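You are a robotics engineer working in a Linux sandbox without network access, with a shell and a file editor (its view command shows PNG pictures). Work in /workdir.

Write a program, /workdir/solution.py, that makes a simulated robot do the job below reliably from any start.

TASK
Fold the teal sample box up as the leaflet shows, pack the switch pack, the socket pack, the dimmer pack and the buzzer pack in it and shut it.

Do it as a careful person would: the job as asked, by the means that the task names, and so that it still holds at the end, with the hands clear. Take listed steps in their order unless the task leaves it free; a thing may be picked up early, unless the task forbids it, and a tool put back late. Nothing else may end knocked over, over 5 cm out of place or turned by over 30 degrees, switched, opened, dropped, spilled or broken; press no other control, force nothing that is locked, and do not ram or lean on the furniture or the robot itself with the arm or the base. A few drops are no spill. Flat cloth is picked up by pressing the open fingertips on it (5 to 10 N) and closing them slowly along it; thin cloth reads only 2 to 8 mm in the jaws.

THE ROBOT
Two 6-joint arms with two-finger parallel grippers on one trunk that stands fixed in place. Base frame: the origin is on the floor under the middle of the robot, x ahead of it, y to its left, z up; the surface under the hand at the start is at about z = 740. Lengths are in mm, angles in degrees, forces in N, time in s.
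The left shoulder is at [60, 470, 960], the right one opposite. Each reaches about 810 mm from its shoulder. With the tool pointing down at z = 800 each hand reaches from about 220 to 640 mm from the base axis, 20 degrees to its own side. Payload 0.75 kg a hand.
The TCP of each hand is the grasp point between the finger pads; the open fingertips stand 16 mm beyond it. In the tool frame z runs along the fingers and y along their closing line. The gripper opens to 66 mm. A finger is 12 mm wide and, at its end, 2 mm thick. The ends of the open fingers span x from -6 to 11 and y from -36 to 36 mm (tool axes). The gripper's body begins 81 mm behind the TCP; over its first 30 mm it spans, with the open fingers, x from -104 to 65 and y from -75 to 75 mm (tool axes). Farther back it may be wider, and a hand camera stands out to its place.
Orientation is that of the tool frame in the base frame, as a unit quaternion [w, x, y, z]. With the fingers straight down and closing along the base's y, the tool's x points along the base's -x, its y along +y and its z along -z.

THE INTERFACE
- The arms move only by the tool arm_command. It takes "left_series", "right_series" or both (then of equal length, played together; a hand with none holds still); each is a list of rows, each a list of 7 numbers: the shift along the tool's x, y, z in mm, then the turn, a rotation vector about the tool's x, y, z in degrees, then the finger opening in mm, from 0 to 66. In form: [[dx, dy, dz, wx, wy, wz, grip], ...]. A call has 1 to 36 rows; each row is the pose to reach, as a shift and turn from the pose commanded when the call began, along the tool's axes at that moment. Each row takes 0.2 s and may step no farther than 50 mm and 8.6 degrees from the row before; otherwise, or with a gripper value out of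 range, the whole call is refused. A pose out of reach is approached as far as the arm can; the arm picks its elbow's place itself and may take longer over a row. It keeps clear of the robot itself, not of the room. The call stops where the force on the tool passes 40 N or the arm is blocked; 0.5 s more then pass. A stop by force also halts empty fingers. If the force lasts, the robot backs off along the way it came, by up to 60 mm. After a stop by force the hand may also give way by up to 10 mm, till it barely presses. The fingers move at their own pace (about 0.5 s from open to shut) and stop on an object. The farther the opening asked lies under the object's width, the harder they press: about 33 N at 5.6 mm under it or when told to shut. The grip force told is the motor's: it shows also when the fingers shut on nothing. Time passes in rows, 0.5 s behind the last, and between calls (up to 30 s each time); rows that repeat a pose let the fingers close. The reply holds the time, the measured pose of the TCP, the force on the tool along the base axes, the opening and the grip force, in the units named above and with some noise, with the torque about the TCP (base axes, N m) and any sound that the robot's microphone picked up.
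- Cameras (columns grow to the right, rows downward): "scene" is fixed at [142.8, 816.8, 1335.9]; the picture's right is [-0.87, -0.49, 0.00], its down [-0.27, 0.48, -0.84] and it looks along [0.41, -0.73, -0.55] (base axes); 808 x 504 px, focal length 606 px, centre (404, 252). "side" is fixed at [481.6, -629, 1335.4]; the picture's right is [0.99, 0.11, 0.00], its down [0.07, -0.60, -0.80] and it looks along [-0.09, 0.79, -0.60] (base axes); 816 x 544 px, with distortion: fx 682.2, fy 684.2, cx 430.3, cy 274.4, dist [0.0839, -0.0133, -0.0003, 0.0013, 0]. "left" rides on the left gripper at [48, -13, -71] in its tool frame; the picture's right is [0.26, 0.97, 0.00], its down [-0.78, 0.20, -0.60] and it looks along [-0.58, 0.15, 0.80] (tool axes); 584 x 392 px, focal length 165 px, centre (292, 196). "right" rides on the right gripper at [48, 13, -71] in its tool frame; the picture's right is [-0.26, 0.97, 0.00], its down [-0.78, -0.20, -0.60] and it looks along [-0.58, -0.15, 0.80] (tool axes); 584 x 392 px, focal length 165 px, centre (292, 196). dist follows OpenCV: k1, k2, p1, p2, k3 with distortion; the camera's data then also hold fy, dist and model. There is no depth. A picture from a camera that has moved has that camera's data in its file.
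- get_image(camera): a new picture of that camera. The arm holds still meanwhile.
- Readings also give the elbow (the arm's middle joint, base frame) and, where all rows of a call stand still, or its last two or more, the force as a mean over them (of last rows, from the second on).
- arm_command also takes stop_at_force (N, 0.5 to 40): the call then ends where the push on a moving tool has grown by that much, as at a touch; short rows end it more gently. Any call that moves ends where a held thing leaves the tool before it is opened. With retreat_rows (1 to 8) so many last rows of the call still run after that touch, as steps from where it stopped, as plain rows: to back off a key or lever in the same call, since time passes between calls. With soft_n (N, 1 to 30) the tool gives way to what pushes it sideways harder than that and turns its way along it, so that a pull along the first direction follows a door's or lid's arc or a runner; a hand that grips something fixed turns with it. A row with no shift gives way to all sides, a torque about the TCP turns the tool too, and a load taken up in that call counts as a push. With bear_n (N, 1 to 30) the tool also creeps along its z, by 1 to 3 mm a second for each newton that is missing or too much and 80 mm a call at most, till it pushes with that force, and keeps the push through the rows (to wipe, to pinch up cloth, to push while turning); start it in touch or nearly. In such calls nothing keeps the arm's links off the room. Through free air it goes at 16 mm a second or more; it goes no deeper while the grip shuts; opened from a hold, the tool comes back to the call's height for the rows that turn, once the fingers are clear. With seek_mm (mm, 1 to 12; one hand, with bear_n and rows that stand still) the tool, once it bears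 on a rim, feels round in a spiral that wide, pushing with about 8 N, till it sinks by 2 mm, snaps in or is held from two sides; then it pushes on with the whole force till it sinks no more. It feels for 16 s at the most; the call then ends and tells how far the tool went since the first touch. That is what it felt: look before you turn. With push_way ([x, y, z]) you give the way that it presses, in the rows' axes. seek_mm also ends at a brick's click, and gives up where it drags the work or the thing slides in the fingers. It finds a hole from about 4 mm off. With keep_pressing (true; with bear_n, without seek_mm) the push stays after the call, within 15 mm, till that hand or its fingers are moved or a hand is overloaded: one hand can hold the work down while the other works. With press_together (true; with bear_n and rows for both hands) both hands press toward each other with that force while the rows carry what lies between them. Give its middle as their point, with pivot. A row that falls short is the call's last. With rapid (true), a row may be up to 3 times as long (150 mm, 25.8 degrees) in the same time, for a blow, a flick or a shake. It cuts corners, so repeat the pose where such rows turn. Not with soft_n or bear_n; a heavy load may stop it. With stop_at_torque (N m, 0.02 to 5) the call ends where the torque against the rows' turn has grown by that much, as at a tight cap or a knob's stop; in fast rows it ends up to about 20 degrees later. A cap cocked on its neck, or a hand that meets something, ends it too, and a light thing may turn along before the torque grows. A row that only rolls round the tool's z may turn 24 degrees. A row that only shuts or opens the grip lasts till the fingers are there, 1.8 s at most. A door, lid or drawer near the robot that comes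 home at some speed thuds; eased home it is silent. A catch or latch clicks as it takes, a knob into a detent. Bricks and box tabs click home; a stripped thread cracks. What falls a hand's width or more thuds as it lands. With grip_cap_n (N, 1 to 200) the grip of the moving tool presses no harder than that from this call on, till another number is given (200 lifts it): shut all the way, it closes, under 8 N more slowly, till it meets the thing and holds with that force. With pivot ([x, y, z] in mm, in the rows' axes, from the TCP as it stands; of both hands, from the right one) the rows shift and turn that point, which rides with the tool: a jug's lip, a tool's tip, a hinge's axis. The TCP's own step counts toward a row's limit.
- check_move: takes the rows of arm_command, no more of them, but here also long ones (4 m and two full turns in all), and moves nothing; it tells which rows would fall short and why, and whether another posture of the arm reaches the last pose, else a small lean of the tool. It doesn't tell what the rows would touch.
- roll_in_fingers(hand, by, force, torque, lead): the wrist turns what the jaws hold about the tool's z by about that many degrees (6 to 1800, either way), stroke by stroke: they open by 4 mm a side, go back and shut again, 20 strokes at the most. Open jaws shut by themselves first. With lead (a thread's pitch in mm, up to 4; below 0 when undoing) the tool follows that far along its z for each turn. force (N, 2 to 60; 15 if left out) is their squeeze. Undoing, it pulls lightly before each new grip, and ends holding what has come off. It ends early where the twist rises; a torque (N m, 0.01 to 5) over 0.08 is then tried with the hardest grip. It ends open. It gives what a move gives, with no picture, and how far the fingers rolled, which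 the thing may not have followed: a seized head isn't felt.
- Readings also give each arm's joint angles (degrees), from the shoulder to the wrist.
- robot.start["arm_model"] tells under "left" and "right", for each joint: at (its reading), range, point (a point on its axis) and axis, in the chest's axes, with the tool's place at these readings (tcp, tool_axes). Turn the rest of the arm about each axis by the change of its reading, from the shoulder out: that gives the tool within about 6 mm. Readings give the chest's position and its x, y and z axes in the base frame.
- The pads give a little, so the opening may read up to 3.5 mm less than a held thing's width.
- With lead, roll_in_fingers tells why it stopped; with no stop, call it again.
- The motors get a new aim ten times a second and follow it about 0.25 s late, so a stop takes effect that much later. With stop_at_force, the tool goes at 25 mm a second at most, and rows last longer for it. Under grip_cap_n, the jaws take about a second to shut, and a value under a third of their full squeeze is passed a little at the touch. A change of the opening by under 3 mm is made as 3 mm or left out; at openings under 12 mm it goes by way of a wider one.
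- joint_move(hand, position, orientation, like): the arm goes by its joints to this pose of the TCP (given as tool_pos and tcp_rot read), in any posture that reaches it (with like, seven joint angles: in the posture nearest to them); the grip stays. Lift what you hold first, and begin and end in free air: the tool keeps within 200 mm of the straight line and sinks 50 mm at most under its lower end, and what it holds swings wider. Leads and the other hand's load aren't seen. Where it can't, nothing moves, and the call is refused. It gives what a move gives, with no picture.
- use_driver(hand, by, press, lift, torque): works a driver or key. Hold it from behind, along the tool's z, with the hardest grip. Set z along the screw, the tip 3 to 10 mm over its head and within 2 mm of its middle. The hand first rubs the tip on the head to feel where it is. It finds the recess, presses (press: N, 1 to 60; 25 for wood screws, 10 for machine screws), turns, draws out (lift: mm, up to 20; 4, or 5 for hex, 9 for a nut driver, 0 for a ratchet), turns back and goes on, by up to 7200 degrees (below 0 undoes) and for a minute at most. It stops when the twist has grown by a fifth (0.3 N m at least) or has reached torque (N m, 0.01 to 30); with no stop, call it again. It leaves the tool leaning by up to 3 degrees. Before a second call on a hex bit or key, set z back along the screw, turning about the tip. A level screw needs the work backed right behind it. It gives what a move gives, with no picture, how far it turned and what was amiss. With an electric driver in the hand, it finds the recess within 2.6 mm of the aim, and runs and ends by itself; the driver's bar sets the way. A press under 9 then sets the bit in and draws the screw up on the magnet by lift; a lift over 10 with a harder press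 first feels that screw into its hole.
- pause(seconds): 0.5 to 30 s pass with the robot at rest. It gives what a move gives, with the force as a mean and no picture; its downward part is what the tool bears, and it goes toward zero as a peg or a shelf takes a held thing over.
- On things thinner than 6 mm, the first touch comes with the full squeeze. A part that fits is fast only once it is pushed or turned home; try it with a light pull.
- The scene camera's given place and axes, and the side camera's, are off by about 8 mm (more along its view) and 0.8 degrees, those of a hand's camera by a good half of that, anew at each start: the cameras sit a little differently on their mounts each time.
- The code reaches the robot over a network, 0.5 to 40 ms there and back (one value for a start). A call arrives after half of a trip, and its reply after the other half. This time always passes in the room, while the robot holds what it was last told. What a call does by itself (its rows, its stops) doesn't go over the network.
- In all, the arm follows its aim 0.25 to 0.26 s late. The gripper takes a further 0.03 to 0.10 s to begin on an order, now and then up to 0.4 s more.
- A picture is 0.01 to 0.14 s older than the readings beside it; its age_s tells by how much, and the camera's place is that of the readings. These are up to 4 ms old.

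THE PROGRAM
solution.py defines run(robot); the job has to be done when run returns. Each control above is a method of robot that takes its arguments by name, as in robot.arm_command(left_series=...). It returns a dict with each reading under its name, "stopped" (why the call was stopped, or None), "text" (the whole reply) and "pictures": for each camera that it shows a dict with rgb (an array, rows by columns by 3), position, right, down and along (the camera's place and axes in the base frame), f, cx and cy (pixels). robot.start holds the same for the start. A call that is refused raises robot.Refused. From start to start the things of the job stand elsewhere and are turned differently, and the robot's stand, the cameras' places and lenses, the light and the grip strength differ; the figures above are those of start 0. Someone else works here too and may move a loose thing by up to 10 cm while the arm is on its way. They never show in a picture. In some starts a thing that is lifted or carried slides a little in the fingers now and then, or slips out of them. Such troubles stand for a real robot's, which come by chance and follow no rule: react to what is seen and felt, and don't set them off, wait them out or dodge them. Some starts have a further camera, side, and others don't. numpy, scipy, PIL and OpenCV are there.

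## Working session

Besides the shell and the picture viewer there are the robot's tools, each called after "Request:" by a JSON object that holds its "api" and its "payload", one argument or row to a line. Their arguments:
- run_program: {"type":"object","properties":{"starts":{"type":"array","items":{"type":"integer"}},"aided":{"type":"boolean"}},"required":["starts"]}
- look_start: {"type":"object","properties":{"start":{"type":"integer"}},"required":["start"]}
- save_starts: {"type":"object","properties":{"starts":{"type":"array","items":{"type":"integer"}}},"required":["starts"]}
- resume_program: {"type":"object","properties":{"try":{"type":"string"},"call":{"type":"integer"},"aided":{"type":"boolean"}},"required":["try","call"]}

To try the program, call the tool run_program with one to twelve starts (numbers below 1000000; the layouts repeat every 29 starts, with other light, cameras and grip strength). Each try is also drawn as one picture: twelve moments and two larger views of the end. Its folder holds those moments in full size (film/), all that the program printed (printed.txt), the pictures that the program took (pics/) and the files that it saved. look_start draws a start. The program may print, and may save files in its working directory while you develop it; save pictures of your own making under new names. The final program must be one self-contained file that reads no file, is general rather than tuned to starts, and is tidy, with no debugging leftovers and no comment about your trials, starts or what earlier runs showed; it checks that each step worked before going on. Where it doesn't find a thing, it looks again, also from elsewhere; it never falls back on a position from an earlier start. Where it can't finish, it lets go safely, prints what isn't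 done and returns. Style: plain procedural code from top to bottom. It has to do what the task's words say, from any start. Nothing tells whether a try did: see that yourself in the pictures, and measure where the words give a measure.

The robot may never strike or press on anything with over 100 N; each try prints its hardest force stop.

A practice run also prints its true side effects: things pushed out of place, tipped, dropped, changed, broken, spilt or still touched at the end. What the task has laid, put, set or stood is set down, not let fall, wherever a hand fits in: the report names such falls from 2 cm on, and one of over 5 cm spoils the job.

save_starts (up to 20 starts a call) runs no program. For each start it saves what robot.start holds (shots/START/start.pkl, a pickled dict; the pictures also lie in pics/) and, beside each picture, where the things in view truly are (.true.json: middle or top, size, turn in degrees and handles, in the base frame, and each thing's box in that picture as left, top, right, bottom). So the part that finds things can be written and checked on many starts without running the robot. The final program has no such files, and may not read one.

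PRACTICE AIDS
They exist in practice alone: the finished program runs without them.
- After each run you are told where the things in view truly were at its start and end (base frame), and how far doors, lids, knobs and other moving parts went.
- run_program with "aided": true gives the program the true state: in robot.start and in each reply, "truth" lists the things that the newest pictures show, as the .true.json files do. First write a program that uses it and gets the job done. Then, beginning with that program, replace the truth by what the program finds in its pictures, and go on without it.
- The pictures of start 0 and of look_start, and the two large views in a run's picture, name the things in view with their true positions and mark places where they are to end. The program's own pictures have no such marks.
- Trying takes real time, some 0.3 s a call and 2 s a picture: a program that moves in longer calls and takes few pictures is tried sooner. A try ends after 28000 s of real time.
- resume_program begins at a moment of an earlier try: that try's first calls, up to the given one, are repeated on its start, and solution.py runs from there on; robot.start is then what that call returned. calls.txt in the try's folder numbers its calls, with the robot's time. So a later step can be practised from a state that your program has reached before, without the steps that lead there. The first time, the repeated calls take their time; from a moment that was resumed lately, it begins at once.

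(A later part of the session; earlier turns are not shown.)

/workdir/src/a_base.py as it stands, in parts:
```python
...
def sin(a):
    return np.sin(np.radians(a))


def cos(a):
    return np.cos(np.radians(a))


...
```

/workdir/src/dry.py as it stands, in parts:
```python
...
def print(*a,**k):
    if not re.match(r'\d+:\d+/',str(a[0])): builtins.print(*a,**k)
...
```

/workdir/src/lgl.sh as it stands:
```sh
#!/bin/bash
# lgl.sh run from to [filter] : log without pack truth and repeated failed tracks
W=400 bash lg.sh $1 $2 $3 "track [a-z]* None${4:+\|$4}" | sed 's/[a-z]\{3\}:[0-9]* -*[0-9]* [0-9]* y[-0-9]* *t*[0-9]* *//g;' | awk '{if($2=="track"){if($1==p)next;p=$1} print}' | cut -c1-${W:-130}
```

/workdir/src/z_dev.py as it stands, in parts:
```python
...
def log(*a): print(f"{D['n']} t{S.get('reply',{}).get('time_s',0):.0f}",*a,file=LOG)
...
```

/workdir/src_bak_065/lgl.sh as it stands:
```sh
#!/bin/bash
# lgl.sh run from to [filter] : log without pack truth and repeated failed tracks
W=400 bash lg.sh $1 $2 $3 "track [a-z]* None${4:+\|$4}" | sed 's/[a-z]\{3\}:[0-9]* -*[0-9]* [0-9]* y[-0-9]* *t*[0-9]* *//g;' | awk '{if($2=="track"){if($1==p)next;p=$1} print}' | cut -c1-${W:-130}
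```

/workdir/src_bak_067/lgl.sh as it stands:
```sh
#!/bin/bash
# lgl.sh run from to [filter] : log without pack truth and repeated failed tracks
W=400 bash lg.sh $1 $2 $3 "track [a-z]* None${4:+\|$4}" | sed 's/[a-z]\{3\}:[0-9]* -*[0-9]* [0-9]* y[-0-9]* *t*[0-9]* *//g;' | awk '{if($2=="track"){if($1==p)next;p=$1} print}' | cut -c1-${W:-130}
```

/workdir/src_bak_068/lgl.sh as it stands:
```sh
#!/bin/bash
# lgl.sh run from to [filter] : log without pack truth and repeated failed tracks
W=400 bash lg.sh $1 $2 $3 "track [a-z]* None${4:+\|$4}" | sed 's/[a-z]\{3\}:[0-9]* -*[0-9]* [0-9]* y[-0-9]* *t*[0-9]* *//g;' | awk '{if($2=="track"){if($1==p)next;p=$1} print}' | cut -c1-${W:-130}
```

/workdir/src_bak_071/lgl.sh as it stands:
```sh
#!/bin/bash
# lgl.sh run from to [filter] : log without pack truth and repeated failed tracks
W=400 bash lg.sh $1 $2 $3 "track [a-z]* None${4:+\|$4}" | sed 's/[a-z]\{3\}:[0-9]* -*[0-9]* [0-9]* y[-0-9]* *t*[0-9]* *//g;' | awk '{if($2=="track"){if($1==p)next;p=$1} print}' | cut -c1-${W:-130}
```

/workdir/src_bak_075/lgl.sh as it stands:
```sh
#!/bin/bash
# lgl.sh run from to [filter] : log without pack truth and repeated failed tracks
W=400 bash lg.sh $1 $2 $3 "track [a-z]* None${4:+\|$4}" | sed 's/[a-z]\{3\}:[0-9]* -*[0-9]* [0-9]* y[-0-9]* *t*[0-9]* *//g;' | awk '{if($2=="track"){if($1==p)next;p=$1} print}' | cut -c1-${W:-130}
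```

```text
truly, at the end (base frame, mm): teal sample box middle [381.0, 59.0, 741.0], turned -21.0 degrees; switch pack middle [339.0, 54.0, 758.0], turned -22.0 degrees; teal sample box inside top [382.0, 61.0, 743.0], turned -21.0 degrees; socket pack middle [427.0, 80.0, 758.0], turned -21.0 degrees; dimmer pack middle [403.0, 25.0, 758.0], turned -22.0 degrees; buzzer pack middle [359.0, 103.0, 758.0], turned 160.0 degrees; teal sample box left back ear middle [353.0, 141.0, 767.0], turned to 89.5 degrees (shut 90.0, open 0.0); teal sample box back wall middle [407.0, 125.0, 767.0], turned to 87.6 degrees (shut 90.0, open 0.0); teal sample box left lid wing middle [309.0, 92.0, 771.0], turned to 92.2 degrees (shut 90.0, open 0.0); teal sample box left side middle [303.0, 90.0, 767.0], turned to 89.4 degrees (shut 90.0, open 0.0); teal sample box lid middle [384.0, 66.0, 790.0], turned to 93.6 degrees (shut 90.0, open 0.0); teal sample box right back ear middle [457.0, 100.0, 767.0], turned to 89.5 degrees (shut 90.0, open 0.0); teal sample box left front ear middle [306.0, 18.0, 767.0], turned to 89.6 degrees (shut 90.0, open 0.0); teal sample box wall top middle [357.0, -2.0, 792.0], turned to 88.6 degrees (shut 90.0, open 0.0); teal sample box lid flap middle [360.0, 6.0, 768.0], turned to 86.1 degrees (shut 90.0, open 0.0); teal sample box right front ear middle [408.0, -22.0, 767.0], turned to 89.6 degrees (shut 90.0, open 0.0)
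truly, parts that move: teal sample box left side turns from 90 (shut) to 0 (open) degrees: -0 at the start, -0 to 141.1 on the way, 89.4 at the end; teal sample box left back ear turns from 90 (shut) to 0 (open) degrees: 0 at the start, -13.3 to 158.8 on the way, 89.5 at the end; teal sample box back wall turns from 90 (shut) to 0 (open) degrees: -0 at the start, -0.8 to 90.5 on the way, 87.6 at the end; teal sample box left front ear turns from 90 (shut) to 0 (open) degrees: -0 at the start, -13.4 to 150.2 on the way, 89.6 at the end; teal sample box front wall turns from 90 (shut) to 0 (open) degrees: -0 at the start, -10.2 to 90.6 on the way, 89.4 at the end; teal sample box left lid wing turns from 90 (shut) to 0 (open) degrees: 0 at the start, 0 to 170.7 on the way, 92.2 at the end; teal sample box wall top turns from 90 (shut) to 0 (open) degrees: -0 at the start, -1.3 to 89.4 on the way, 88.6 at the end; teal sample box lid turns from 90 (shut) to 0 (open) degrees: -0 at the start, -0.4 to 93.6 on the way, 93.6 at the end
0:24/80s 1:208/323s 2:233/378s 3:252/417s 4:269/462s 5:279/491s 6:427/703s 7:464/774s 8:610/983s 9:629/1006s 10:677/1076s 11:694/1099s 12:727/1144s 13:819/1296s cpu 91 LS=89 LF=90 RF=90 LB=90 RB=90 WT=89 BW=88 LID=94 LW=92 FL=86

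start 1062: the program ran to its end; ended at 1283 s after 842 calls; force stops 2, the hardest at 40 N; side effects: none; picture: runs/075_start1062/film.png
truly, at the start (base frame, mm): teal sample box middle [389.0, 192.0, 741.0], turned 12.0 degrees; switch pack middle [500.0, -41.0, 755.0], turned 169.0 degrees; teal sample box inside top [389.0, 194.0, 743.0], turned 12.0 degrees; socket pack middle [369.0, -46.0, 755.0], turned 7.0 degrees; dimmer pack middle [474.0, -172.0, 755.0], turned 122.0 degrees; buzzer pack middle [587.0, -76.0, 755.0], turned -10.0 degrees; teal sample box inner wall middle [420.0, 45.0, 741.0], turned to -0.0 degrees (shut 90.0, open 0.0); teal sample box back wall middle [370.0, 284.0, 741.0], turned to -0.0 degrees (shut 90.0, open 0.0); teal sample box left side middle [282.0, 170.0, 741.0], turned to 0.0 degrees (shut 90.0, open 0.0); teal sample box left front ear middle [302.0, 77.0, 741.0], turned to -0.0 degrees (shut 90.0, open 0.0); teal sample box wall top middle [414.0, 72.0, 741.0], turned to -0.0 degrees (shut 90.0, open 0.0); teal sample box left back ear middle [263.0, 262.0, 741.0], turned to 0.0 degrees (shut 90.0, open 0.0); teal sample box front wall middle [408.0, 100.0, 741.0], turned to -0.0 degrees (shut 90.0, open 0.0); teal sample box right side middle [496.0, 214.0, 741.0], turned to -0.0 degrees (shut 90.0, open 0.0); teal sample box right back ear middle [477.0, 306.0, 741.0], turned to 0.0 degrees (shut 90.0, open 0.0); teal sample box lid middle [352.0, 372.0, 741.0], turned to -0.0 degrees (shut 90.0, open 0.0)
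truly, at the end (base frame, mm): teal sample box middle [425.0, 152.0, 741.0], turned 14.0 degrees; switch pack middle [393.0, 127.0, 758.0], turned -166.0 degrees; teal sample box inside top [425.0, 153.0, 743.0], turned 14.0 degrees; buzzer pack middle [462.0, 140.0, 758.0], turned 13.0 degrees; teal sample box left back ear middle [355.0, 203.0, 767.0], turned to 89.6 degrees (shut 90.0, open 0.0); teal sample box back wall middle [409.0, 219.0, 767.0], turned to 89.9 degrees (shut 90.0, open 0.0); teal sample box right back ear middle [464.0, 229.0, 767.0], turned to 89.6 degrees (shut 90.0, open 0.0); teal sample box lid middle [424.0, 157.0, 789.0], turned to 92.5 degrees (shut 90.0, open 0.0); teal sample box left lid wing middle [348.0, 136.0, 770.0], turned to 92.4 degrees (shut 90.0, open 0.0); teal sample box left side middle [343.0, 132.0, 767.0], turned to 89.4 degrees (shut 90.0, open 0.0); teal sample box right lid wing middle [500.0, 173.0, 770.0], turned to 96.0 degrees (shut 90.0, open 0.0); teal sample box right side middle [507.0, 171.0, 767.0], turned to 89.4 degrees (shut 90.0, open 0.0); teal sample box wall top middle [440.0, 87.0, 792.0], turned to 88.7 degrees (shut 90.0, open 0.0); teal sample box left front ear middle [387.0, 75.0, 767.0], turned to 89.6 degrees (shut 90.0, open 0.0); teal sample box lid flap middle [439.0, 95.0, 766.0], turned to 87.7 degrees (shut 90.0, open 0.0); teal sample box inner wall middle [440.0, 91.0, 767.0], turned to 90.5 degrees (shut 90.0, open 0.0)
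truly, parts that move: teal sample box inner wall turns from 90 (shut) to 0 (open) degrees: -0 at the start, -0 to 126.6 on the way, 90.5 at the end; teal sample box back wall turns from 90 (shut) to 0 (open) degrees: -0 at the start, -1 to 90.6 on the way, 89.9 at the end; teal sample box left side turns from 90 (shut) to 0 (open) degrees: 0 at the start, 0 to 140.3 on the way, 89.4 at the end; teal sample box left front ear turns from 90 (shut) to 0 (open) degrees: -0 at the start, -11.4 to 150 on the way, 89.6 at the end; teal sample box wall top turns from 90 (shut) to 0 (open) degrees: -0 at the start, -0.2 to 89.7 on the way, 88.7 at the end; teal sample box left back ear turns from 90 (shut) to 0 (open) degrees: 0 at the start, -11.4 to 154.8 on the way, 89.6 at the end; teal sample box front wall turns from 90 (shut) to 0 (open) degrees: -0 at the start, -5.6 to 91.2 on the way, 89.4 at the end; teal sample box right side turns from 90 (shut) to 0 (open) degrees: -0 at the start, -0 to 142.1 on the way, 89.4 at the end
0:28/92s 1:255/376s 2:282/432s 3:308/490s 4:325/535s 5:343/582s 6:483/768s 7:516/822s 8:667/1039s 9:703/1083s 10:746/1136s 11:778/1183s 12:812/1227s 13:840/1277s cpu 85 LS=89 RS=89 LF=90 LB=90 RB=90 WT=89 BW=90 LID=92 LW=92 RW=96

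start 1063: the program ran to its end; ended at 1232 s after 776 calls; force stops 3, the hardest at 41 N; side effects: none; picture: runs/075_start1063/film.png
truly, at the start (base frame, mm): teal sample box middle [374.0, 140.0, 741.0], turned 16.0 degrees; switch pack middle [511.0, -225.0, 755.0], turned 133.0 degrees; teal sample box inside top [373.0, 142.0, 743.0], turned 16.0 degrees; socket pack middle [388.0, -98.0, 755.0], turned -174.0 degrees; dimmer pack middle [485.0, -72.0, 755.0], turned -124.0 degrees; buzzer pack middle [357.0, -225.0, 755.0], turned -147.0 degrees; teal sample box left side middle [269.0, 110.0, 741.0], turned to -0.0 degrees (shut 90.0, open 0.0); teal sample box left front ear middle [296.0, 18.0, 741.0], turned to -0.0 degrees (shut 90.0, open 0.0); teal sample box inner wall middle [416.0, -5.0, 741.0], turned to -0.0 degrees (shut 90.0, open 0.0); teal sample box front wall middle [400.0, 50.0, 741.0], turned to -0.0 degrees (shut 90.0, open 0.0); teal sample box wall top middle [408.0, 22.0, 741.0], turned to -0.0 degrees (shut 90.0, open 0.0); teal sample box back wall middle [348.0, 231.0, 741.0], turned to -0.0 degrees (shut 90.0, open 0.0); teal sample box left back ear middle [243.0, 200.0, 741.0], turned to 0.0 degrees (shut 90.0, open 0.0); teal sample box right side middle [479.0, 171.0, 741.0], turned to -0.0 degrees (shut 90.0, open 0.0); teal sample box right front ear middle [505.0, 79.0, 741.0], turned to -0.0 degrees (shut 90.0, open 0.0); teal sample box right back ear middle [452.0, 261.0, 741.0], turned to 0.0 degrees (shut 90.0, open 0.0)
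truly, at the end (base frame, mm): teal sample box middle [429.0, 157.0, 741.0], turned 16.0 degrees; switch pack middle [396.0, 132.0, 758.0], turned -164.0 degrees; teal sample box inside top [429.0, 158.0, 743.0], turned 16.0 degrees; socket pack middle [383.0, 180.0, 758.0], turned -164.0 degrees; dimmer pack middle [451.0, 201.0, 758.0], turned -164.0 degrees; buzzer pack middle [465.0, 151.0, 758.0], turned -164.0 degrees; teal sample box left back ear middle [358.0, 205.0, 767.0], turned to 89.6 degrees (shut 90.0, open 0.0); teal sample box back wall middle [411.0, 223.0, 767.0], turned to 90.0 degrees (shut 90.0, open 0.0); teal sample box right back ear middle [466.0, 235.0, 767.0], turned to 89.6 degrees (shut 90.0, open 0.0); teal sample box lid middle [428.0, 161.0, 788.0], turned to 92.9 degrees (shut 90.0, open 0.0); teal sample box left lid wing middle [353.0, 138.0, 769.0], turned to 93.6 degrees (shut 90.0, open 0.0); teal sample box left side middle [348.0, 134.0, 767.0], turned to 89.5 degrees (shut 90.0, open 0.0); teal sample box right lid wing middle [503.0, 180.0, 770.0], turned to 96.1 degrees (shut 90.0, open 0.0); teal sample box right side middle [511.0, 179.0, 767.0], turned to 89.5 degrees (shut 90.0, open 0.0); teal sample box wall top middle [447.0, 93.0, 792.0], turned to 89.6 degrees (shut 90.0, open 0.0); teal sample box left front ear middle [394.0, 78.0, 767.0], turned to 89.6 degrees (shut 90.0, open 0.0)
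truly, parts that move: teal sample box left side turns from 90 (shut) to 0 (open) degrees: -0 at the start, -0 to 141 on the way, 89.5 at the end; teal sample box left front ear turns from 90 (shut) to 0 (open) degrees: -0 at the start, -12.7 to 148.3 on the way, 89.6 at the end; teal sample box inner wall turns from 90 (shut) to 0 (open) degrees: -0 at the start, -0 to 136.8 on the way, 89.6 at the end; teal sample box front wall turns from 90 (shut) to 0 (open) degrees: -0 at the start, -8.8 to 90.8 on the way, 89.4 at the end; teal sample box wall top turns from 90 (shut) to 0 (open) degrees: -0 at the start, -0.2 to 92.8 on the way, 89.6 at the end; teal sample box back wall turns from 90 (shut) to 0 (open) degrees: -0 at the start, -1.1 to 90.6 on the way, 90 at the end; teal sample box left back ear turns from 90 (shut) to 0 (open) degrees: 0 at the start, -12.7 to 157.2 on the way, 89.6 at the end; teal sample box right side turns from 90 (shut) to 0 (open) degrees: -0 at the start, -0 to 141.6 on the way, 89.5 at the end
0:28/98s 1:199/344s 2:221/395s 3:242/437s 4:266/494s 5:283/540s 6:419/721s 7:449/773s 8:594/989s 9:627/1032s 10:678/1084s 11:712/1133s 12:746/1176s 13:774/1226s cpu 106 LS=90 RS=90 LF=90 LB=90 RB=90 WT=90 BW=90 LID=93 LW=94 RW=96

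start 1064: the program ran to its end; ended at 1243 s after 785 calls; force stops 2, the hardest at 40 N; side effects: none; picture: runs/075_start1064/film.png
truly, at the start (base frame, mm): teal sample box middle [501.0, 175.0, 741.0], turned 14.0 degrees; switch pack middle [416.0, -66.0, 755.0], turned 60.0 degrees; teal sample box inside top [501.0, 176.0, 743.0], turned 14.0 degrees; socket pack middle [413.0, -156.0, 755.0], turned 125.0 degrees; dimmer pack middle [548.0, -68.0, 755.0], turned 32.0 degrees; buzzer pack middle [575.0, -224.0, 755.0], turned -90.0 degrees; teal sample box left side middle [396.0, 148.0, 741.0], turned to -0.0 degrees (shut 90.0, open 0.0); teal sample box left front ear middle [419.0, 56.0, 741.0], turned to -0.0 degrees (shut 90.0, open 0.0); teal sample box left back ear middle [372.0, 238.0, 741.0], turned to 0.0 degrees (shut 90.0, open 0.0); teal sample box front wall middle [525.0, 83.0, 741.0], turned to -0.0 degrees (shut 90.0, open 0.0); teal sample box inner wall middle [539.0, 29.0, 741.0], turned to -0.0 degrees (shut 90.0, open 0.0); teal sample box wall top middle [532.0, 56.0, 741.0], turned to -0.0 degrees (shut 90.0, open 0.0); teal sample box left lid wing middle [360.0, 331.0, 741.0], turned to 0.0 degrees (shut 90.0, open 0.0); teal sample box back wall middle [478.0, 266.0, 741.0], turned to -0.0 degrees (shut 90.0, open 0.0)
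truly, at the end (base frame, mm): teal sample box middle [438.0, 175.0, 741.0], turned 15.0 degrees; switch pack middle [404.0, 150.0, 758.0], turned -165.0 degrees; teal sample box inside top [438.0, 177.0, 743.0], turned 15.0 degrees; socket pack middle [462.0, 218.0, 758.0], turned -166.0 degrees; dimmer pack middle [394.0, 200.0, 758.0], turned 14.0 degrees; buzzer pack middle [472.0, 166.0, 758.0], turned 14.0 degrees; teal sample box left back ear middle [367.0, 225.0, 767.0], turned to 89.6 degrees (shut 90.0, open 0.0); teal sample box back wall middle [421.0, 242.0, 767.0], turned to 89.9 degrees (shut 90.0, open 0.0); teal sample box lid middle [437.0, 180.0, 790.0], turned to 91.4 degrees (shut 90.0, open 0.0); teal sample box left lid wing middle [361.0, 158.0, 771.0], turned to 91.6 degrees (shut 90.0, open 0.0); teal sample box left side middle [357.0, 154.0, 767.0], turned to 89.3 degrees (shut 90.0, open 0.0); teal sample box right back ear middle [476.0, 253.0, 767.0], turned to 89.6 degrees (shut 90.0, open 0.0); teal sample box right lid wing middle [512.0, 197.0, 771.0], turned to 96.5 degrees (shut 90.0, open 0.0); teal sample box wall top middle [455.0, 111.0, 792.0], turned to 88.1 degrees (shut 90.0, open 0.0); teal sample box left front ear middle [402.0, 97.0, 767.0], turned to 89.6 degrees (shut 90.0, open 0.0); teal sample box right side middle [520.0, 196.0, 767.0], turned to 89.3 degrees (shut 90.0, open 0.0)
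truly, parts that move: teal sample box left side turns from 90 (shut) to 0 (open) degrees: -0 at the start, -0 to 139.7 on the way, 89.3 at the end; teal sample box left front ear turns from 90 (shut) to 0 (open) degrees: -0 at the start, -10.8 to 158 on the way, 89.6 at the end; teal sample box left back ear turns from 90 (shut) to 0 (open) degrees: 0 at the start, -10.8 to 158.9 on the way, 89.6 at the end; teal sample box front wall turns from 90 (shut) to 0 (open) degrees: -0 at the start, -4.1 to 91.1 on the way, 89.4 at the end; teal sample box inner wall turns from 90 (shut) to 0 (open) degrees: -0 at the start, -0.1 to 129.2 on the way, 91.1 at the end; teal sample box wall top turns from 90 (shut) to 0 (open) degrees: -0 at the start, -0.1 to 89.5 on the way, 88.1 at the end; teal sample box left lid wing turns from 90 (shut) to 0 (open) degrees: 0 at the start, 0 to 172 on the way, 91.6 at the end; teal sample box back wall turns from 90 (shut) to 0 (open) degrees: -0 at the start, -1 to 90.6 on the way, 89.9 at the end
0:26/92s 1:234/381s 2:253/417s 3:271/458s 4:296/518s 5:309/548s 6:442/746s 7:471/796s 8:635/1028s 9:652/1049s 10:686/1094s 11:719/1138s 12:755/1186s 13:783/1236s cpu 101 LS=89 RS=89 LF=90 LB=90 RB=90 WT=88 BW=90 LID=91 LW=92 RW=96

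start 1065: the program ran to its end; ended at 1239 s after 792 calls; force stops 1, the hardest at 40 N; side effects: none; picture: runs/075_start1065/film.png
truly, at the start (base frame, mm): teal sample box middle [407.0, 179.0, 741.0], turned -7.0 degrees; switch pack middle [398.0, -247.0, 755.0], turned 54.0 degrees; teal sample box inside top [407.0, 181.0, 743.0], turned -7.0 degrees; socket pack middle [320.0, -105.0, 755.0], turned -86.0 degrees; dimmer pack middle [398.0, -107.0, 755.0], turned -175.0 degrees; buzzer pack middle [561.0, -53.0, 755.0], turned -55.0 degrees; teal sample box inner wall middle [390.0, 30.0, 741.0], turned to -0.0 degrees (shut 90.0, open 0.0); teal sample box left side middle [298.0, 192.0, 741.0], turned to -0.0 degrees (shut 90.0, open 0.0); teal sample box left front ear middle [288.0, 97.0, 741.0], turned to -0.0 degrees (shut 90.0, open 0.0); teal sample box front wall middle [396.0, 85.0, 741.0], turned to -0.0 degrees (shut 90.0, open 0.0); teal sample box wall top middle [393.0, 57.0, 741.0], turned to -0.0 degrees (shut 90.0, open 0.0); teal sample box left back ear middle [309.0, 285.0, 741.0], turned to 0.0 degrees (shut 90.0, open 0.0); teal sample box back wall middle [418.0, 273.0, 741.0], turned to -0.0 degrees (shut 90.0, open 0.0); teal sample box right front ear middle [504.0, 72.0, 741.0], turned to -0.0 degrees (shut 90.0, open 0.0); teal sample box right side middle [515.0, 167.0, 741.0], turned to -0.0 degrees (shut 90.0, open 0.0); teal sample box left lid wing middle [330.0, 375.0, 741.0], turned to 0.0 degrees (shut 90.0, open 0.0)
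truly, at the end (base frame, mm): teal sample box middle [388.0, 109.0, 741.0], turned -1.0 degrees; switch pack middle [354.0, 147.0, 758.0], turned -1.0 degrees; teal sample box inside top [388.0, 111.0, 743.0], turned -1.0 degrees; socket pack middle [352.0, 88.0, 758.0], turned 179.0 degrees; dimmer pack middle [421.0, 145.0, 758.0], turned 177.0 degrees; buzzer pack middle [419.0, 91.0, 758.0], turned -2.0 degrees; teal sample box left back ear middle [334.0, 176.0, 767.0], turned to 89.5 degrees (shut 90.0, open 0.0); teal sample box back wall middle [390.0, 179.0, 767.0], turned to 88.4 degrees (shut 90.0, open 0.0); teal sample box lid middle [389.0, 115.0, 790.0], turned to 93.1 degrees (shut 90.0, open 0.0); teal sample box right back ear middle [446.0, 174.0, 767.0], turned to 89.5 degrees (shut 90.0, open 0.0); teal sample box left lid wing middle [310.0, 114.0, 771.0], turned to 93.3 degrees (shut 90.0, open 0.0); teal sample box left side middle [304.0, 111.0, 767.0], turned to 89.4 degrees (shut 90.0, open 0.0); teal sample box right lid wing middle [466.0, 111.0, 771.0], turned to 97.2 degrees (shut 90.0, open 0.0); teal sample box right side middle [473.0, 107.0, 767.0], turned to 89.4 degrees (shut 90.0, open 0.0); teal sample box wall top middle [387.0, 43.0, 792.0], turned to 89.6 degrees (shut 90.0, open 0.0); teal sample box left front ear middle [332.0, 44.0, 767.0], turned to 89.6 degrees (shut 90.0, open 0.0)
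truly, parts that move: teal sample box inner wall turns from 90 (shut) to 0 (open) degrees: -0 at the start, -0 to 128.5 on the way, 89.6 at the end; teal sample box left side turns from 90 (shut) to 0 (open) degrees: -0 at the start, -0 to 140.1 on the way, 89.4 at the end; teal sample box left front ear turns from 90 (shut) to 0 (open) degrees: -0 at the start, -10.4 to 151 on the way, 89.6 at the end; teal sample box front wall turns from 90 (shut) to 0 (open) degrees: -0 at the start, -13.1 to 91.1 on the way, 89.4 at the end; teal sample box wall top turns from 90 (shut) to 0 (open) degrees: -0 at the start, -0.1 to 90.5 on the way, 89.6 at the end; teal sample box left back ear turns from 90 (shut) to 0 (open) degrees: 0 at the start, -10.4 to 157.5 on the way, 89.5 at the end; teal sample box back wall turns from 90 (shut) to 0 (open) degrees: -0 at the start, -0.9 to 90.6 on the way, 88.4 at the end; teal sample box right front ear turns from 90 (shut) to 0 (open) degrees: -0 at the start, -15.3 to 158.1 on the way, 89.6 at the end
0:28/91s 1:230/368s 2:255/426s 3:277/470s 4:295/516s 5:313/563s 6:438/749s 7:475/809s 8:618/1006s 9:674/1071s 10:693/1098s 11:728/1138s 12:760/1181s 13:790/1232s cpu 83 LS=89 RS=89 LF=90 LB=90 RB=90 WT=90 BW=88 LID=93 LW=93 RW=97

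start 1077: the program ran to its end; ended at 1080 s after 700 calls; force stops 3, the hardest at 42 N; side effects: none; picture: runs/075_start1077/film.png
truly, at the start (base frame, mm): teal sample box middle [367.0, 97.0, 741.0], turned -29.0 degrees; switch pack middle [255.0, -189.0, 755.0], turned 59.0 degrees; teal sample box inside top [368.0, 98.0, 743.0], turned -29.0 degrees; socket pack middle [567.0, -92.0, 755.0], turned -30.0 degrees; dimmer pack middle [454.0, -104.0, 755.0], turned 127.0 degrees; buzzer pack middle [438.0, -244.0, 755.0], turned 99.0 degrees; teal sample box front wall middle [322.0, 14.0, 741.0], turned to -0.0 degrees (shut 90.0, open 0.0); teal sample box left side middle [272.0, 149.0, 741.0], turned to -0.0 degrees (shut 90.0, open 0.0); teal sample box wall top middle [308.0, -11.0, 741.0], turned to -0.0 degrees (shut 90.0, open 0.0); teal sample box left front ear middle [226.0, 66.0, 741.0], turned to -0.0 degrees (shut 90.0, open 0.0); teal sample box back wall middle [413.0, 179.0, 741.0], turned to -0.0 degrees (shut 90.0, open 0.0); teal sample box right side middle [463.0, 44.0, 741.0], turned to -0.0 degrees (shut 90.0, open 0.0); teal sample box inner wall middle [295.0, -35.0, 741.0], turned to -0.0 degrees (shut 90.0, open 0.0); teal sample box right front ear middle [417.0, -39.0, 741.0], turned to -0.0 degrees (shut 90.0, open 0.0); teal sample box left back ear middle [317.0, 231.0, 741.0], turned to 0.0 degrees (shut 90.0, open 0.0); teal sample box right back ear middle [508.0, 126.0, 741.0], turned to 0.0 degrees (shut 90.0, open 0.0)
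truly, at the end (base frame, mm): teal sample box middle [329.0, 74.0, 741.0], turned -15.0 degrees; switch pack middle [361.0, 41.0, 758.0], turned -13.0 degrees; teal sample box inside top [330.0, 75.0, 743.0], turned -15.0 degrees; socket pack middle [291.0, 65.0, 758.0], turned -14.0 degrees; dimmer pack middle [300.0, 112.0, 758.0], turned 165.0 degrees; buzzer pack middle [369.0, 95.0, 758.0], turned 166.0 degrees; teal sample box left back ear middle [292.0, 152.0, 767.0], turned to 89.5 degrees (shut 90.0, open 0.0); teal sample box back wall middle [347.0, 141.0, 767.0], turned to 88.7 degrees (shut 90.0, open 0.0); teal sample box right back ear middle [401.0, 123.0, 767.0], turned to 89.5 degrees (shut 90.0, open 0.0); teal sample box left lid wing middle [254.0, 97.0, 771.0], turned to 92.5 degrees (shut 90.0, open 0.0); teal sample box lid middle [331.0, 79.0, 790.0], turned to 92.6 degrees (shut 90.0, open 0.0); teal sample box left side middle [248.0, 95.0, 767.0], turned to 89.4 degrees (shut 90.0, open 0.0); teal sample box right lid wing middle [405.0, 57.0, 771.0], turned to 96.5 degrees (shut 90.0, open 0.0); teal sample box right side middle [411.0, 52.0, 767.0], turned to 89.4 degrees (shut 90.0, open 0.0); teal sample box wall top middle [312.0, 10.0, 792.0], turned to 89.7 degrees (shut 90.0, open 0.0); teal sample box left front ear middle [259.0, 24.0, 767.0], turned to 89.6 degrees (shut 90.0, open 0.0)
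truly, parts that move: teal sample box front wall turns from 90 (shut) to 0 (open) degrees: -0 at the start, -3.6 to 92 on the way, 89.4 at the end; teal sample box left side turns from 90 (shut) to 0 (open) degrees: -0 at the start, -0 to 139.4 on the way, 89.4 at the end; teal sample box wall top turns from 90 (shut) to 0 (open) degrees: -0 at the start, -0.2 to 91 on the way, 89.7 at the end; teal sample box left front ear turns from 90 (shut) to 0 (open) degrees: -0 at the start, -8.8 to 152.7 on the way, 89.6 at the end; teal sample box back wall turns from 90 (shut) to 0 (open) degrees: -0 at the start, -3.9 to 90.6 on the way, 88.7 at the end; teal sample box right side turns from 90 (shut) to 0 (open) degrees: -0 at the start, -0 to 142.2 on the way, 89.4 at the end; teal sample box inner wall turns from 90 (shut) to 0 (open) degrees: -0 at the start, -0 to 129 on the way, 89.5 at the end; teal sample box right front ear turns from 90 (shut) to 0 (open) degrees: -0 at the start, -15.7 to 154.6 on the way, 89.6 at the end
0:29/92s 1:209/344s 2:224/381s 3:252/440s 4:264/469s 5:274/497s 6:407/672s 7:434/714s 8:590/930s 9:608/956s 10:632/981s 11:652/1004s 12:670/1026s 13:698/1073s cpu 70 LS=89 RS=89 LF=90 LB=90 RB=90 WT=90 BW=89 LID=93 LW=92 RW=96

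start 1098: the program ran to its end; ended at 1267 s after 775 calls; force stops 3, the hardest at 44 N; side effects: none; picture: runs/075_start1098/film.png
truly, at the start (base frame, mm): teal sample box middle [345.0, 157.0, 741.0], turned 48.0 degrees; switch pack middle [575.0, -242.0, 755.0], turned -52.0 degrees; teal sample box inside top [344.0, 158.0, 743.0], turned 48.0 degrees; socket pack middle [451.0, -154.0, 755.0], turned 45.0 degrees; dimmer pack middle [622.0, -74.0, 755.0], turned -81.0 degrees; buzzer pack middle [622.0, 56.0, 755.0], turned 130.0 degrees; teal sample box right side middle [418.0, 239.0, 741.0], turned to -0.0 degrees (shut 90.0, open 0.0); teal sample box back wall middle [275.0, 220.0, 741.0], turned to -0.0 degrees (shut 90.0, open 0.0); teal sample box right back ear middle [348.0, 301.0, 741.0], turned to 0.0 degrees (shut 90.0, open 0.0); teal sample box front wall middle [415.0, 94.0, 741.0], turned to -0.0 degrees (shut 90.0, open 0.0); teal sample box left front ear middle [343.0, 13.0, 741.0], turned to -0.0 degrees (shut 90.0, open 0.0); leaflet middle [531.0, 371.0, 873.0], turned -40.0 degrees; teal sample box right front ear middle [489.0, 175.0, 741.0], turned to -0.0 degrees (shut 90.0, open 0.0); teal sample box wall top middle [436.0, 75.0, 741.0], turned to -0.0 degrees (shut 90.0, open 0.0); teal sample box left side middle [272.0, 76.0, 741.0], turned to -0.0 degrees (shut 90.0, open 0.0); teal sample box inner wall middle [457.0, 57.0, 741.0], turned to -0.0 degrees (shut 90.0, open 0.0)
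truly, at the end (base frame, mm): teal sample box middle [346.0, 1.0, 741.0], turned 1.0 degrees; switch pack middle [308.0, 28.0, 758.0], turned 2.0 degrees; teal sample box inside top [346.0, 3.0, 743.0], turned 1.0 degrees; socket pack middle [309.0, -22.0, 758.0], turned 0.0 degrees; dimmer pack middle [378.0, -23.0, 758.0], turned -180.0 degrees; buzzer pack middle [378.0, 39.0, 758.0], turned 0.0 degrees; leaflet middle [531.0, 371.0, 873.0], turned -40.0 degrees; teal sample box wall top middle [347.0, -65.0, 792.0], turned to 88.4 degrees (shut 90.0, open 0.0); teal sample box left front ear middle [292.0, -65.0, 767.0], turned to 89.6 degrees (shut 90.0, open 0.0); teal sample box front wall middle [347.0, -68.0, 767.0], turned to 89.4 degrees (shut 90.0, open 0.0); teal sample box back wall middle [345.0, 70.0, 767.0], turned to 90.0 degrees (shut 90.0, open 0.0); teal sample box left back ear middle [289.0, 67.0, 767.0], turned to 89.6 degrees (shut 90.0, open 0.0); teal sample box inner wall middle [347.0, -61.0, 767.0], turned to 90.8 degrees (shut 90.0, open 0.0); teal sample box lid flap middle [347.0, -57.0, 767.0], turned to 88.5 degrees (shut 90.0, open 0.0); teal sample box right front ear middle [402.0, -64.0, 767.0], turned to 89.6 degrees (shut 90.0, open 0.0); teal sample box right back ear middle [402.0, 68.0, 767.0], turned to 89.6 degrees (shut 90.0, open 0.0)
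truly, parts that move: teal sample box right side turns from 90 (shut) to 0 (open) degrees: -0 at the start, -0 to 139.5 on the way, 89 at the end; teal sample box back wall turns from 90 (shut) to 0 (open) degrees: -0 at the start, -7.1 to 90.6 on the way, 90 at the end; teal sample box right back ear turns from 90 (shut) to 0 (open) degrees: 0 at the start, -9.5 to 158.1 on the way, 89.6 at the end; teal sample box front wall turns from 90 (shut) to 0 (open) degrees: -0 at the start, -6.9 to 90.8 on the way, 89.4 at the end; teal sample box left front ear turns from 90 (shut) to 0 (open) degrees: -0 at the start, -11.4 to 152.4 on the way, 89.6 at the end; teal sample box right front ear turns from 90 (shut) to 0 (open) degrees: -0 at the start, -9.5 to 149.1 on the way, 89.6 at the end; teal sample box wall top turns from 90 (shut) to 0 (open) degrees: -0 at the start, -0.2 to 91.2 on the way, 88.4 at the end; teal sample box left side turns from 90 (shut) to 0 (open) degrees: -0 at the start, -0 to 140.7 on the way, 89.4 at the end
0:28/98s 1:202/332s 2:219/372s 3:261/448s 4:286/504s 5:301/540s 6:416/724s 7:448/788s 8:619/1032s 9:646/1073s 10:666/1097s 11:701/1143s 12:743/1208s 13:773/1260s cpu 80 LF=90 RF=90 LB=90 RB=90 FW=89 WT=88 IW=91 BW=90 FL=88
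```

```bash
cd /workdir/src; cat > /tmp/chk.py <<'EOF'
import glob,re,sys,numpy as np
for d in sorted(glob.glob(f'/workdir/runs/{sys.argv[1]}_start*')):
    T=open(d+'/log.txt').read();L=T.split('\n');last={}
    for l in L:
        if '|' not in l: continue
        t=l.split('|',1)[1];m=re.match(r' (-?\d+) (-?\d+) y(-?\d+) z',t)
        if m: box=np.array(list(map(int,m.groups())))
        for a,x,y,z,w,tl in re.findall(r'([a-z]{3}):(-?\d+) (-?\d+) (\d+) y(-?\d+) t(\d+)',t):
            c,s=np.cos(np.radians(box[2])),np.sin(np.radians(box[2]));dx,dy=int(x)-box[0],int(y)-box[1]
            last[a]=(round(c*dx+s*dy),round(-s*dx+c*dy),int(z)-740)
    cnt=lambda p:len(re.findall(p,T))
    print(d.split('start')[-1],*[f'{x},{y},{z}' for x,y,z in last.values()],'| roll',len(glob.glob(d+'/state_roll_over*')),'swing',len(glob.glob(d+'/state_swing*')),'press',len(glob.glob(d+'/state_press_lid*')),'reach',cnt('out of reach'),'backoff',cnt('back_off'),'slip',cnt('left the tool'),'thud',cnt('thud'),'takes',cnt(r'best_carry [a-z]* pack \('),'tips',cnt('plan_for tip'))
EOF
python3 /tmp/chk.py 075; W=150 bash lgl.sh 075_start1061 727 830 'settle\|crept\|free_path' | head -60
```

```text
1056 34,36,18 -34,-13,18 -36,37,18 35,-16,18 | roll 2 swing 1 press 2 reach 0 backoff 0 slip 0 thud 0 takes 10 tips 1
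1057 -40,-18,18 38,38,18 -33,36,18 35,-16,18 | roll 1 swing 1 press 2 reach 0 backoff 0 slip 0 thud 0 takes 33 tips 3
1058 -35,-15,18 35,37,18 -36,36,18 32,-19,18 | roll 1 swing 1 press 2 reach 0 backoff 0 slip 0 thud 0 takes 10 tips 2
1059 -36,-13,18 -37,36,18 32,37,18 32,-12,18 | roll 1 swing 1 press 2 reach 0 backoff 0 slip 0 thud 0 takes 8 tips 2
1060 -37,-23,18 -41,36,18 32,35,18 31,-15,18 | roll 1 swing 1 press 2 reach 0 backoff 0 slip 0 thud 0 takes 7 tips 2
1061 -37,-20,18 35,36,18 33,-24,18 -36,33,18 | roll 1 swing 4 press 6 reach 0 backoff 0 slip 1 thud 0 takes 9 tips 2
1062 -37,-17,18 -35,32,18 32,35,18 34,-19,18 | roll 1 swing 1 press 2 reach 0 backoff 0 slip 0 thud 0 takes 11 tips 2
1063 -40,-15,18 -39,35,18 32,37,18 33,-16,18 | roll 1 swing 1 press 2 reach 0 backoff 0 slip 0 thud 0 takes 10 tips 3
1064 -39,-15,18 33,37,18 -36,36,18 31,-17,18 | roll 1 swing 1 press 2 reach 0 backoff 0 slip 0 thud 0 takes 7 tips 2
1065 -35,38,18 -36,-22,18 32,38,18 31,-16,18 | roll 1 swing 1 press 2 reach 0 backoff 0 slip 0 thud 0 takes 9 tips 2
1077 39,-23,18 -35,-18,18 -38,30,18 33,31,18 | roll 1 swing 1 press 2 reach 2 backoff 0 slip 0 thud 0 takes 5 tips 2
1098 -38,28,18 -37,-22,18 32,-25,18 33,37,18 | roll 1 swing 1 press 2 reach 1 backoff 1 slip 0 thud 0 takes 10 tips 2
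727 found buz True 364 105 160 h30+3 true 356 99 758 y160 t0 in -34 36 180
727 STEP 13 shut the lid
727 plan_for lid ('left', (1, 0), (1, -75))
729 travel:1555 r +[-0 -86 110] -[-0 -86 110] e1.2 w0.0 F18
730 track right d[1.0 -0.1 -0.4] at 383.9 59.3 -21.3 n105 s0.91 WT=84/89 IW=95/90
731 get_behind_lid:2438 r +[1 -74 37] -[1 -74 37] e2.5 w0.0 F16
732 travel:1555 l +[-2 313 119] -[-2 259 156] e3.3 w65.6 F15 | 378 57 y-21 z1 t0 
733 track left d[1.1 4.5 0.7] at 385.0 63.8 -20.6 n113 s0.68 WT=84/89 IW=95/90
734 get_behind_lid:2442 l +[-0 311 26] -[-1 257 63] e0.6 w65.6 F6 | 379 57 y-21 z1 t0 
735 swing_lid:2450 l +[2 77 53] -[2 23 91] e4.1 w66.0 F7 | LB=90 RB=90 BW=90 LID=49 
736 swing_lid:2452 l +[2 77 45] -[2 23 84] e4.5 w66.0 F8 | LID=54 
737 tuck_flap:2460 r +[-1 -116 123] -[-1 -116 123] e2.8 w0.0 F8
738 tuck_flap:2461 l +[2 72 41] -[2 23 78] e3.9 w61.2 F6 | LID=60 
739 tuck_flap:2462 r +[0 -96 118] -[0 -96 118] e2.5 w0.0 F14
741 tuck_flap:2464 r +[1 -50 81] -[1 -50 81] e2.3 w0.0 F20 | BW=88 LID=64 FL=118 
742 tuck_flap:2466 r +[1 -50 73] -[1 -50 73] e1.3 w0.0 F6
743 tuck_flap:2467 l +[4 74 41] -[4 23 74] e5.4 w60.8 F6 | BW=86 LID=69 FL=116 
744 tuck_flap:2466 r +[1 -52 66] -[1 -52 66] e1.3 w0.0 F6 | FL=114 
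745 tuck_flap:2467 l +[4 74 42] -[4 22 72] e6.3 w60.8 F4 | LID=71 FL=116 
746 tuck_flap:2466 r +[-0 -54 62] -[-0 -54 62] e0.8 w0.0 F5 | FL=112 
747 tuck_flap:2467 l +[5 74 42] -[5 20 70] e7.3 w60.8 F5 | LID=74 
748 tuck_flap:2468 r +[-0 -129 111] -[-0 -129 111] e1.4 w0.0 F16 | BW=89 LID=71 FL=66 
749 tuck_flap:2469 l +[5 72 44] -[5 13 58] e7.7 w60.8 F15 | BW=90 LID=84 FL=48 
750 press_lid:2475 l +[3 79 52] -[4 14 57] e5.3 w66.0 F11 | BW=89 LID=86 FL=41 
751 press_lid:2476 l +[2 82 76] -[2 16 80] e2.3 w65.8 F8 | BW=86 LID=68 FL=51 
752 shut_lid:2507 l +[2 -16 86] -[2 -41 87] e2.6 w25.2 F20 | LID=75 
756 press_lid:2475 l +[2 -34 58] -[2 -34 58] e7.4 w0.0 F11 | LID=88 FL=24 
757 press_lid:2476 l +[3 -29 81] -[3 -29 81] e3.1 w0.0 F7 | LID=77 FL=48 
758 travel:1555 l +[2 160 97] -[2 112 133] e2.8 w59.6 F17 | BW=52 LID=52 
760 track left d[6.4 6.1 -0.0] at 391.4 69.9 -20.6 n63 s0.68 WT=84/89 IW=95/90 BW=71/52 LID=29/52~1.2 FL=60/48
760 plan_for lid ('left', (1, 0), (1, -75))
761 get_behind_lid:2438 r +[-0 -77 34] -[-0 -77 34] e2.7 w0.0 F16
762 get_behind_lid:2442 l +[0 199 21] -[-0 146 60] e3.0 w66.0 F13 | 379 58 y-21 z1 t0 RB=86 
763 swing_lid:2450 l +[2 77 50] -[2 23 87] e2.1 w66.0 F7 | LB=89 RB=89 BW=83 LID=63 
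764 swing_lid:2452 l +[5 75 50] -[5 23 89] e10.4 w65.2 F13 | 379 59 y-21 z1 t0 BW=84 LID=61 
765 shut_lid:2505 l +[-0 139 221] -[0 86 260] e1.7 w66.0 F8 | 380 59 y-21 z1 t0 RB=86 LID=51 
766 track left d[-9.2 -9.2 0.7] at 377.3 53.9 -20.1 n62 s0.50 WT=84/89 IW=95/90 LID=17/51~2.2 FL=66/49
766 plan_for lid ('left', (1, 0), (1, -75))
767 travel:1555 r +[-0 -85 106] -[-0 -85 106] e3.8 w0.0 F17 | 
768 track right d[-4.2 -5.2 0.1] at 384.5 61.7 -20.5 n105 s0.91 WT=84/89 IW=95/90 LID=46/51 FL=53/49
769 get_behind_lid:2438 r +[1 -75 38] -[1 -75 38] e3.4 w0.0 F15
770 travel:1555 l +[2 200 119] -[2 146 157] e2.3 w66.0 F6
771 track left d[4.5 5.9 -0.2] at 389.0 67.5 -20.7 n67 s0.80 WT=84/89 IW=95/90
772 get_behind_lid:2442 l +[-0 199 22] -[-0 145 60] e1.2 w66.0 F10 | BW=51 
773 swing_lid:2450 l +[1 78 48] -[1 24 86] e1.9 w66.0 F7 | RB=89 BW=82 LID=62 
774 swing_lid:2452 l +[1 78 41] -[1 24 80] e0.8 w66.0 F7 | BW=83 LID=65 
775 tuck_flap:2460 r +[-1 -116 125] -[-1 -116 125] e1.3 w0.0 F9
776 tuck_flap:2461 l +[0 73 38] -[1 24 75] e1.7 w61.2 F6 | LID=68 
777 tuck_flap:2462 r +[3 -96 119] -[3 -96 119] e4.6 w0.0 F14
779 tuck_flap:2464 r +[-2 -51 78] -[-2 -51 78] e5.0 w0.0 F19 | BW=84 FL=118 
780 tuck_flap:2466 r +[-2 -52 69] -[-2 -52 69] e4.5 w0.0 F5 | FL=116 
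781 tuck_flap:2467 l +[2 73 38] -[2 22 72] e2.1 w61.0 F6 | LID=72 FL=117 
782 tuck_flap:2466 r +[-1 -53 62] -[-1 -53 62] e4.7 w0.0 F5
783 tuck_flap:2467 l +[3 73 40] -[3 21 70] e3.5 w60.8 F6 | LID=74 
784 tuck_flap:2466 r +[-1 -55 59] -[-1 -55 59] e4.0 w0.0 F5 | FL=115 
785 tuck_flap:2467 l +[3 73 41] -[3 19 69] e4.6 w61.0 F4 | BW=86 LID=75 
786 tuck_flap:2468 r +[-2 -130 105] -[-2 -130 105] e5.7 w0.0 F17 | 379 58 y-21 z1 t0 RW=98 FL=65 
787 tuck_flap:2469 l +[3 70 43] -[3 11 57] e6.2 w61.2 F17 | RB=90 BW=90 LID=84 FL=45 
788 press_lid:2475 l +[1 78 51] -[1 12 56] e3.9 w66.0 F9 | LB=90 BW=89 LID=87 FL=34 
789 press_lid:2476 l +[2 82 77] -[3 16 82] e2.8 w66.0 F11 | BW=84 LID=67 FL=51 
```

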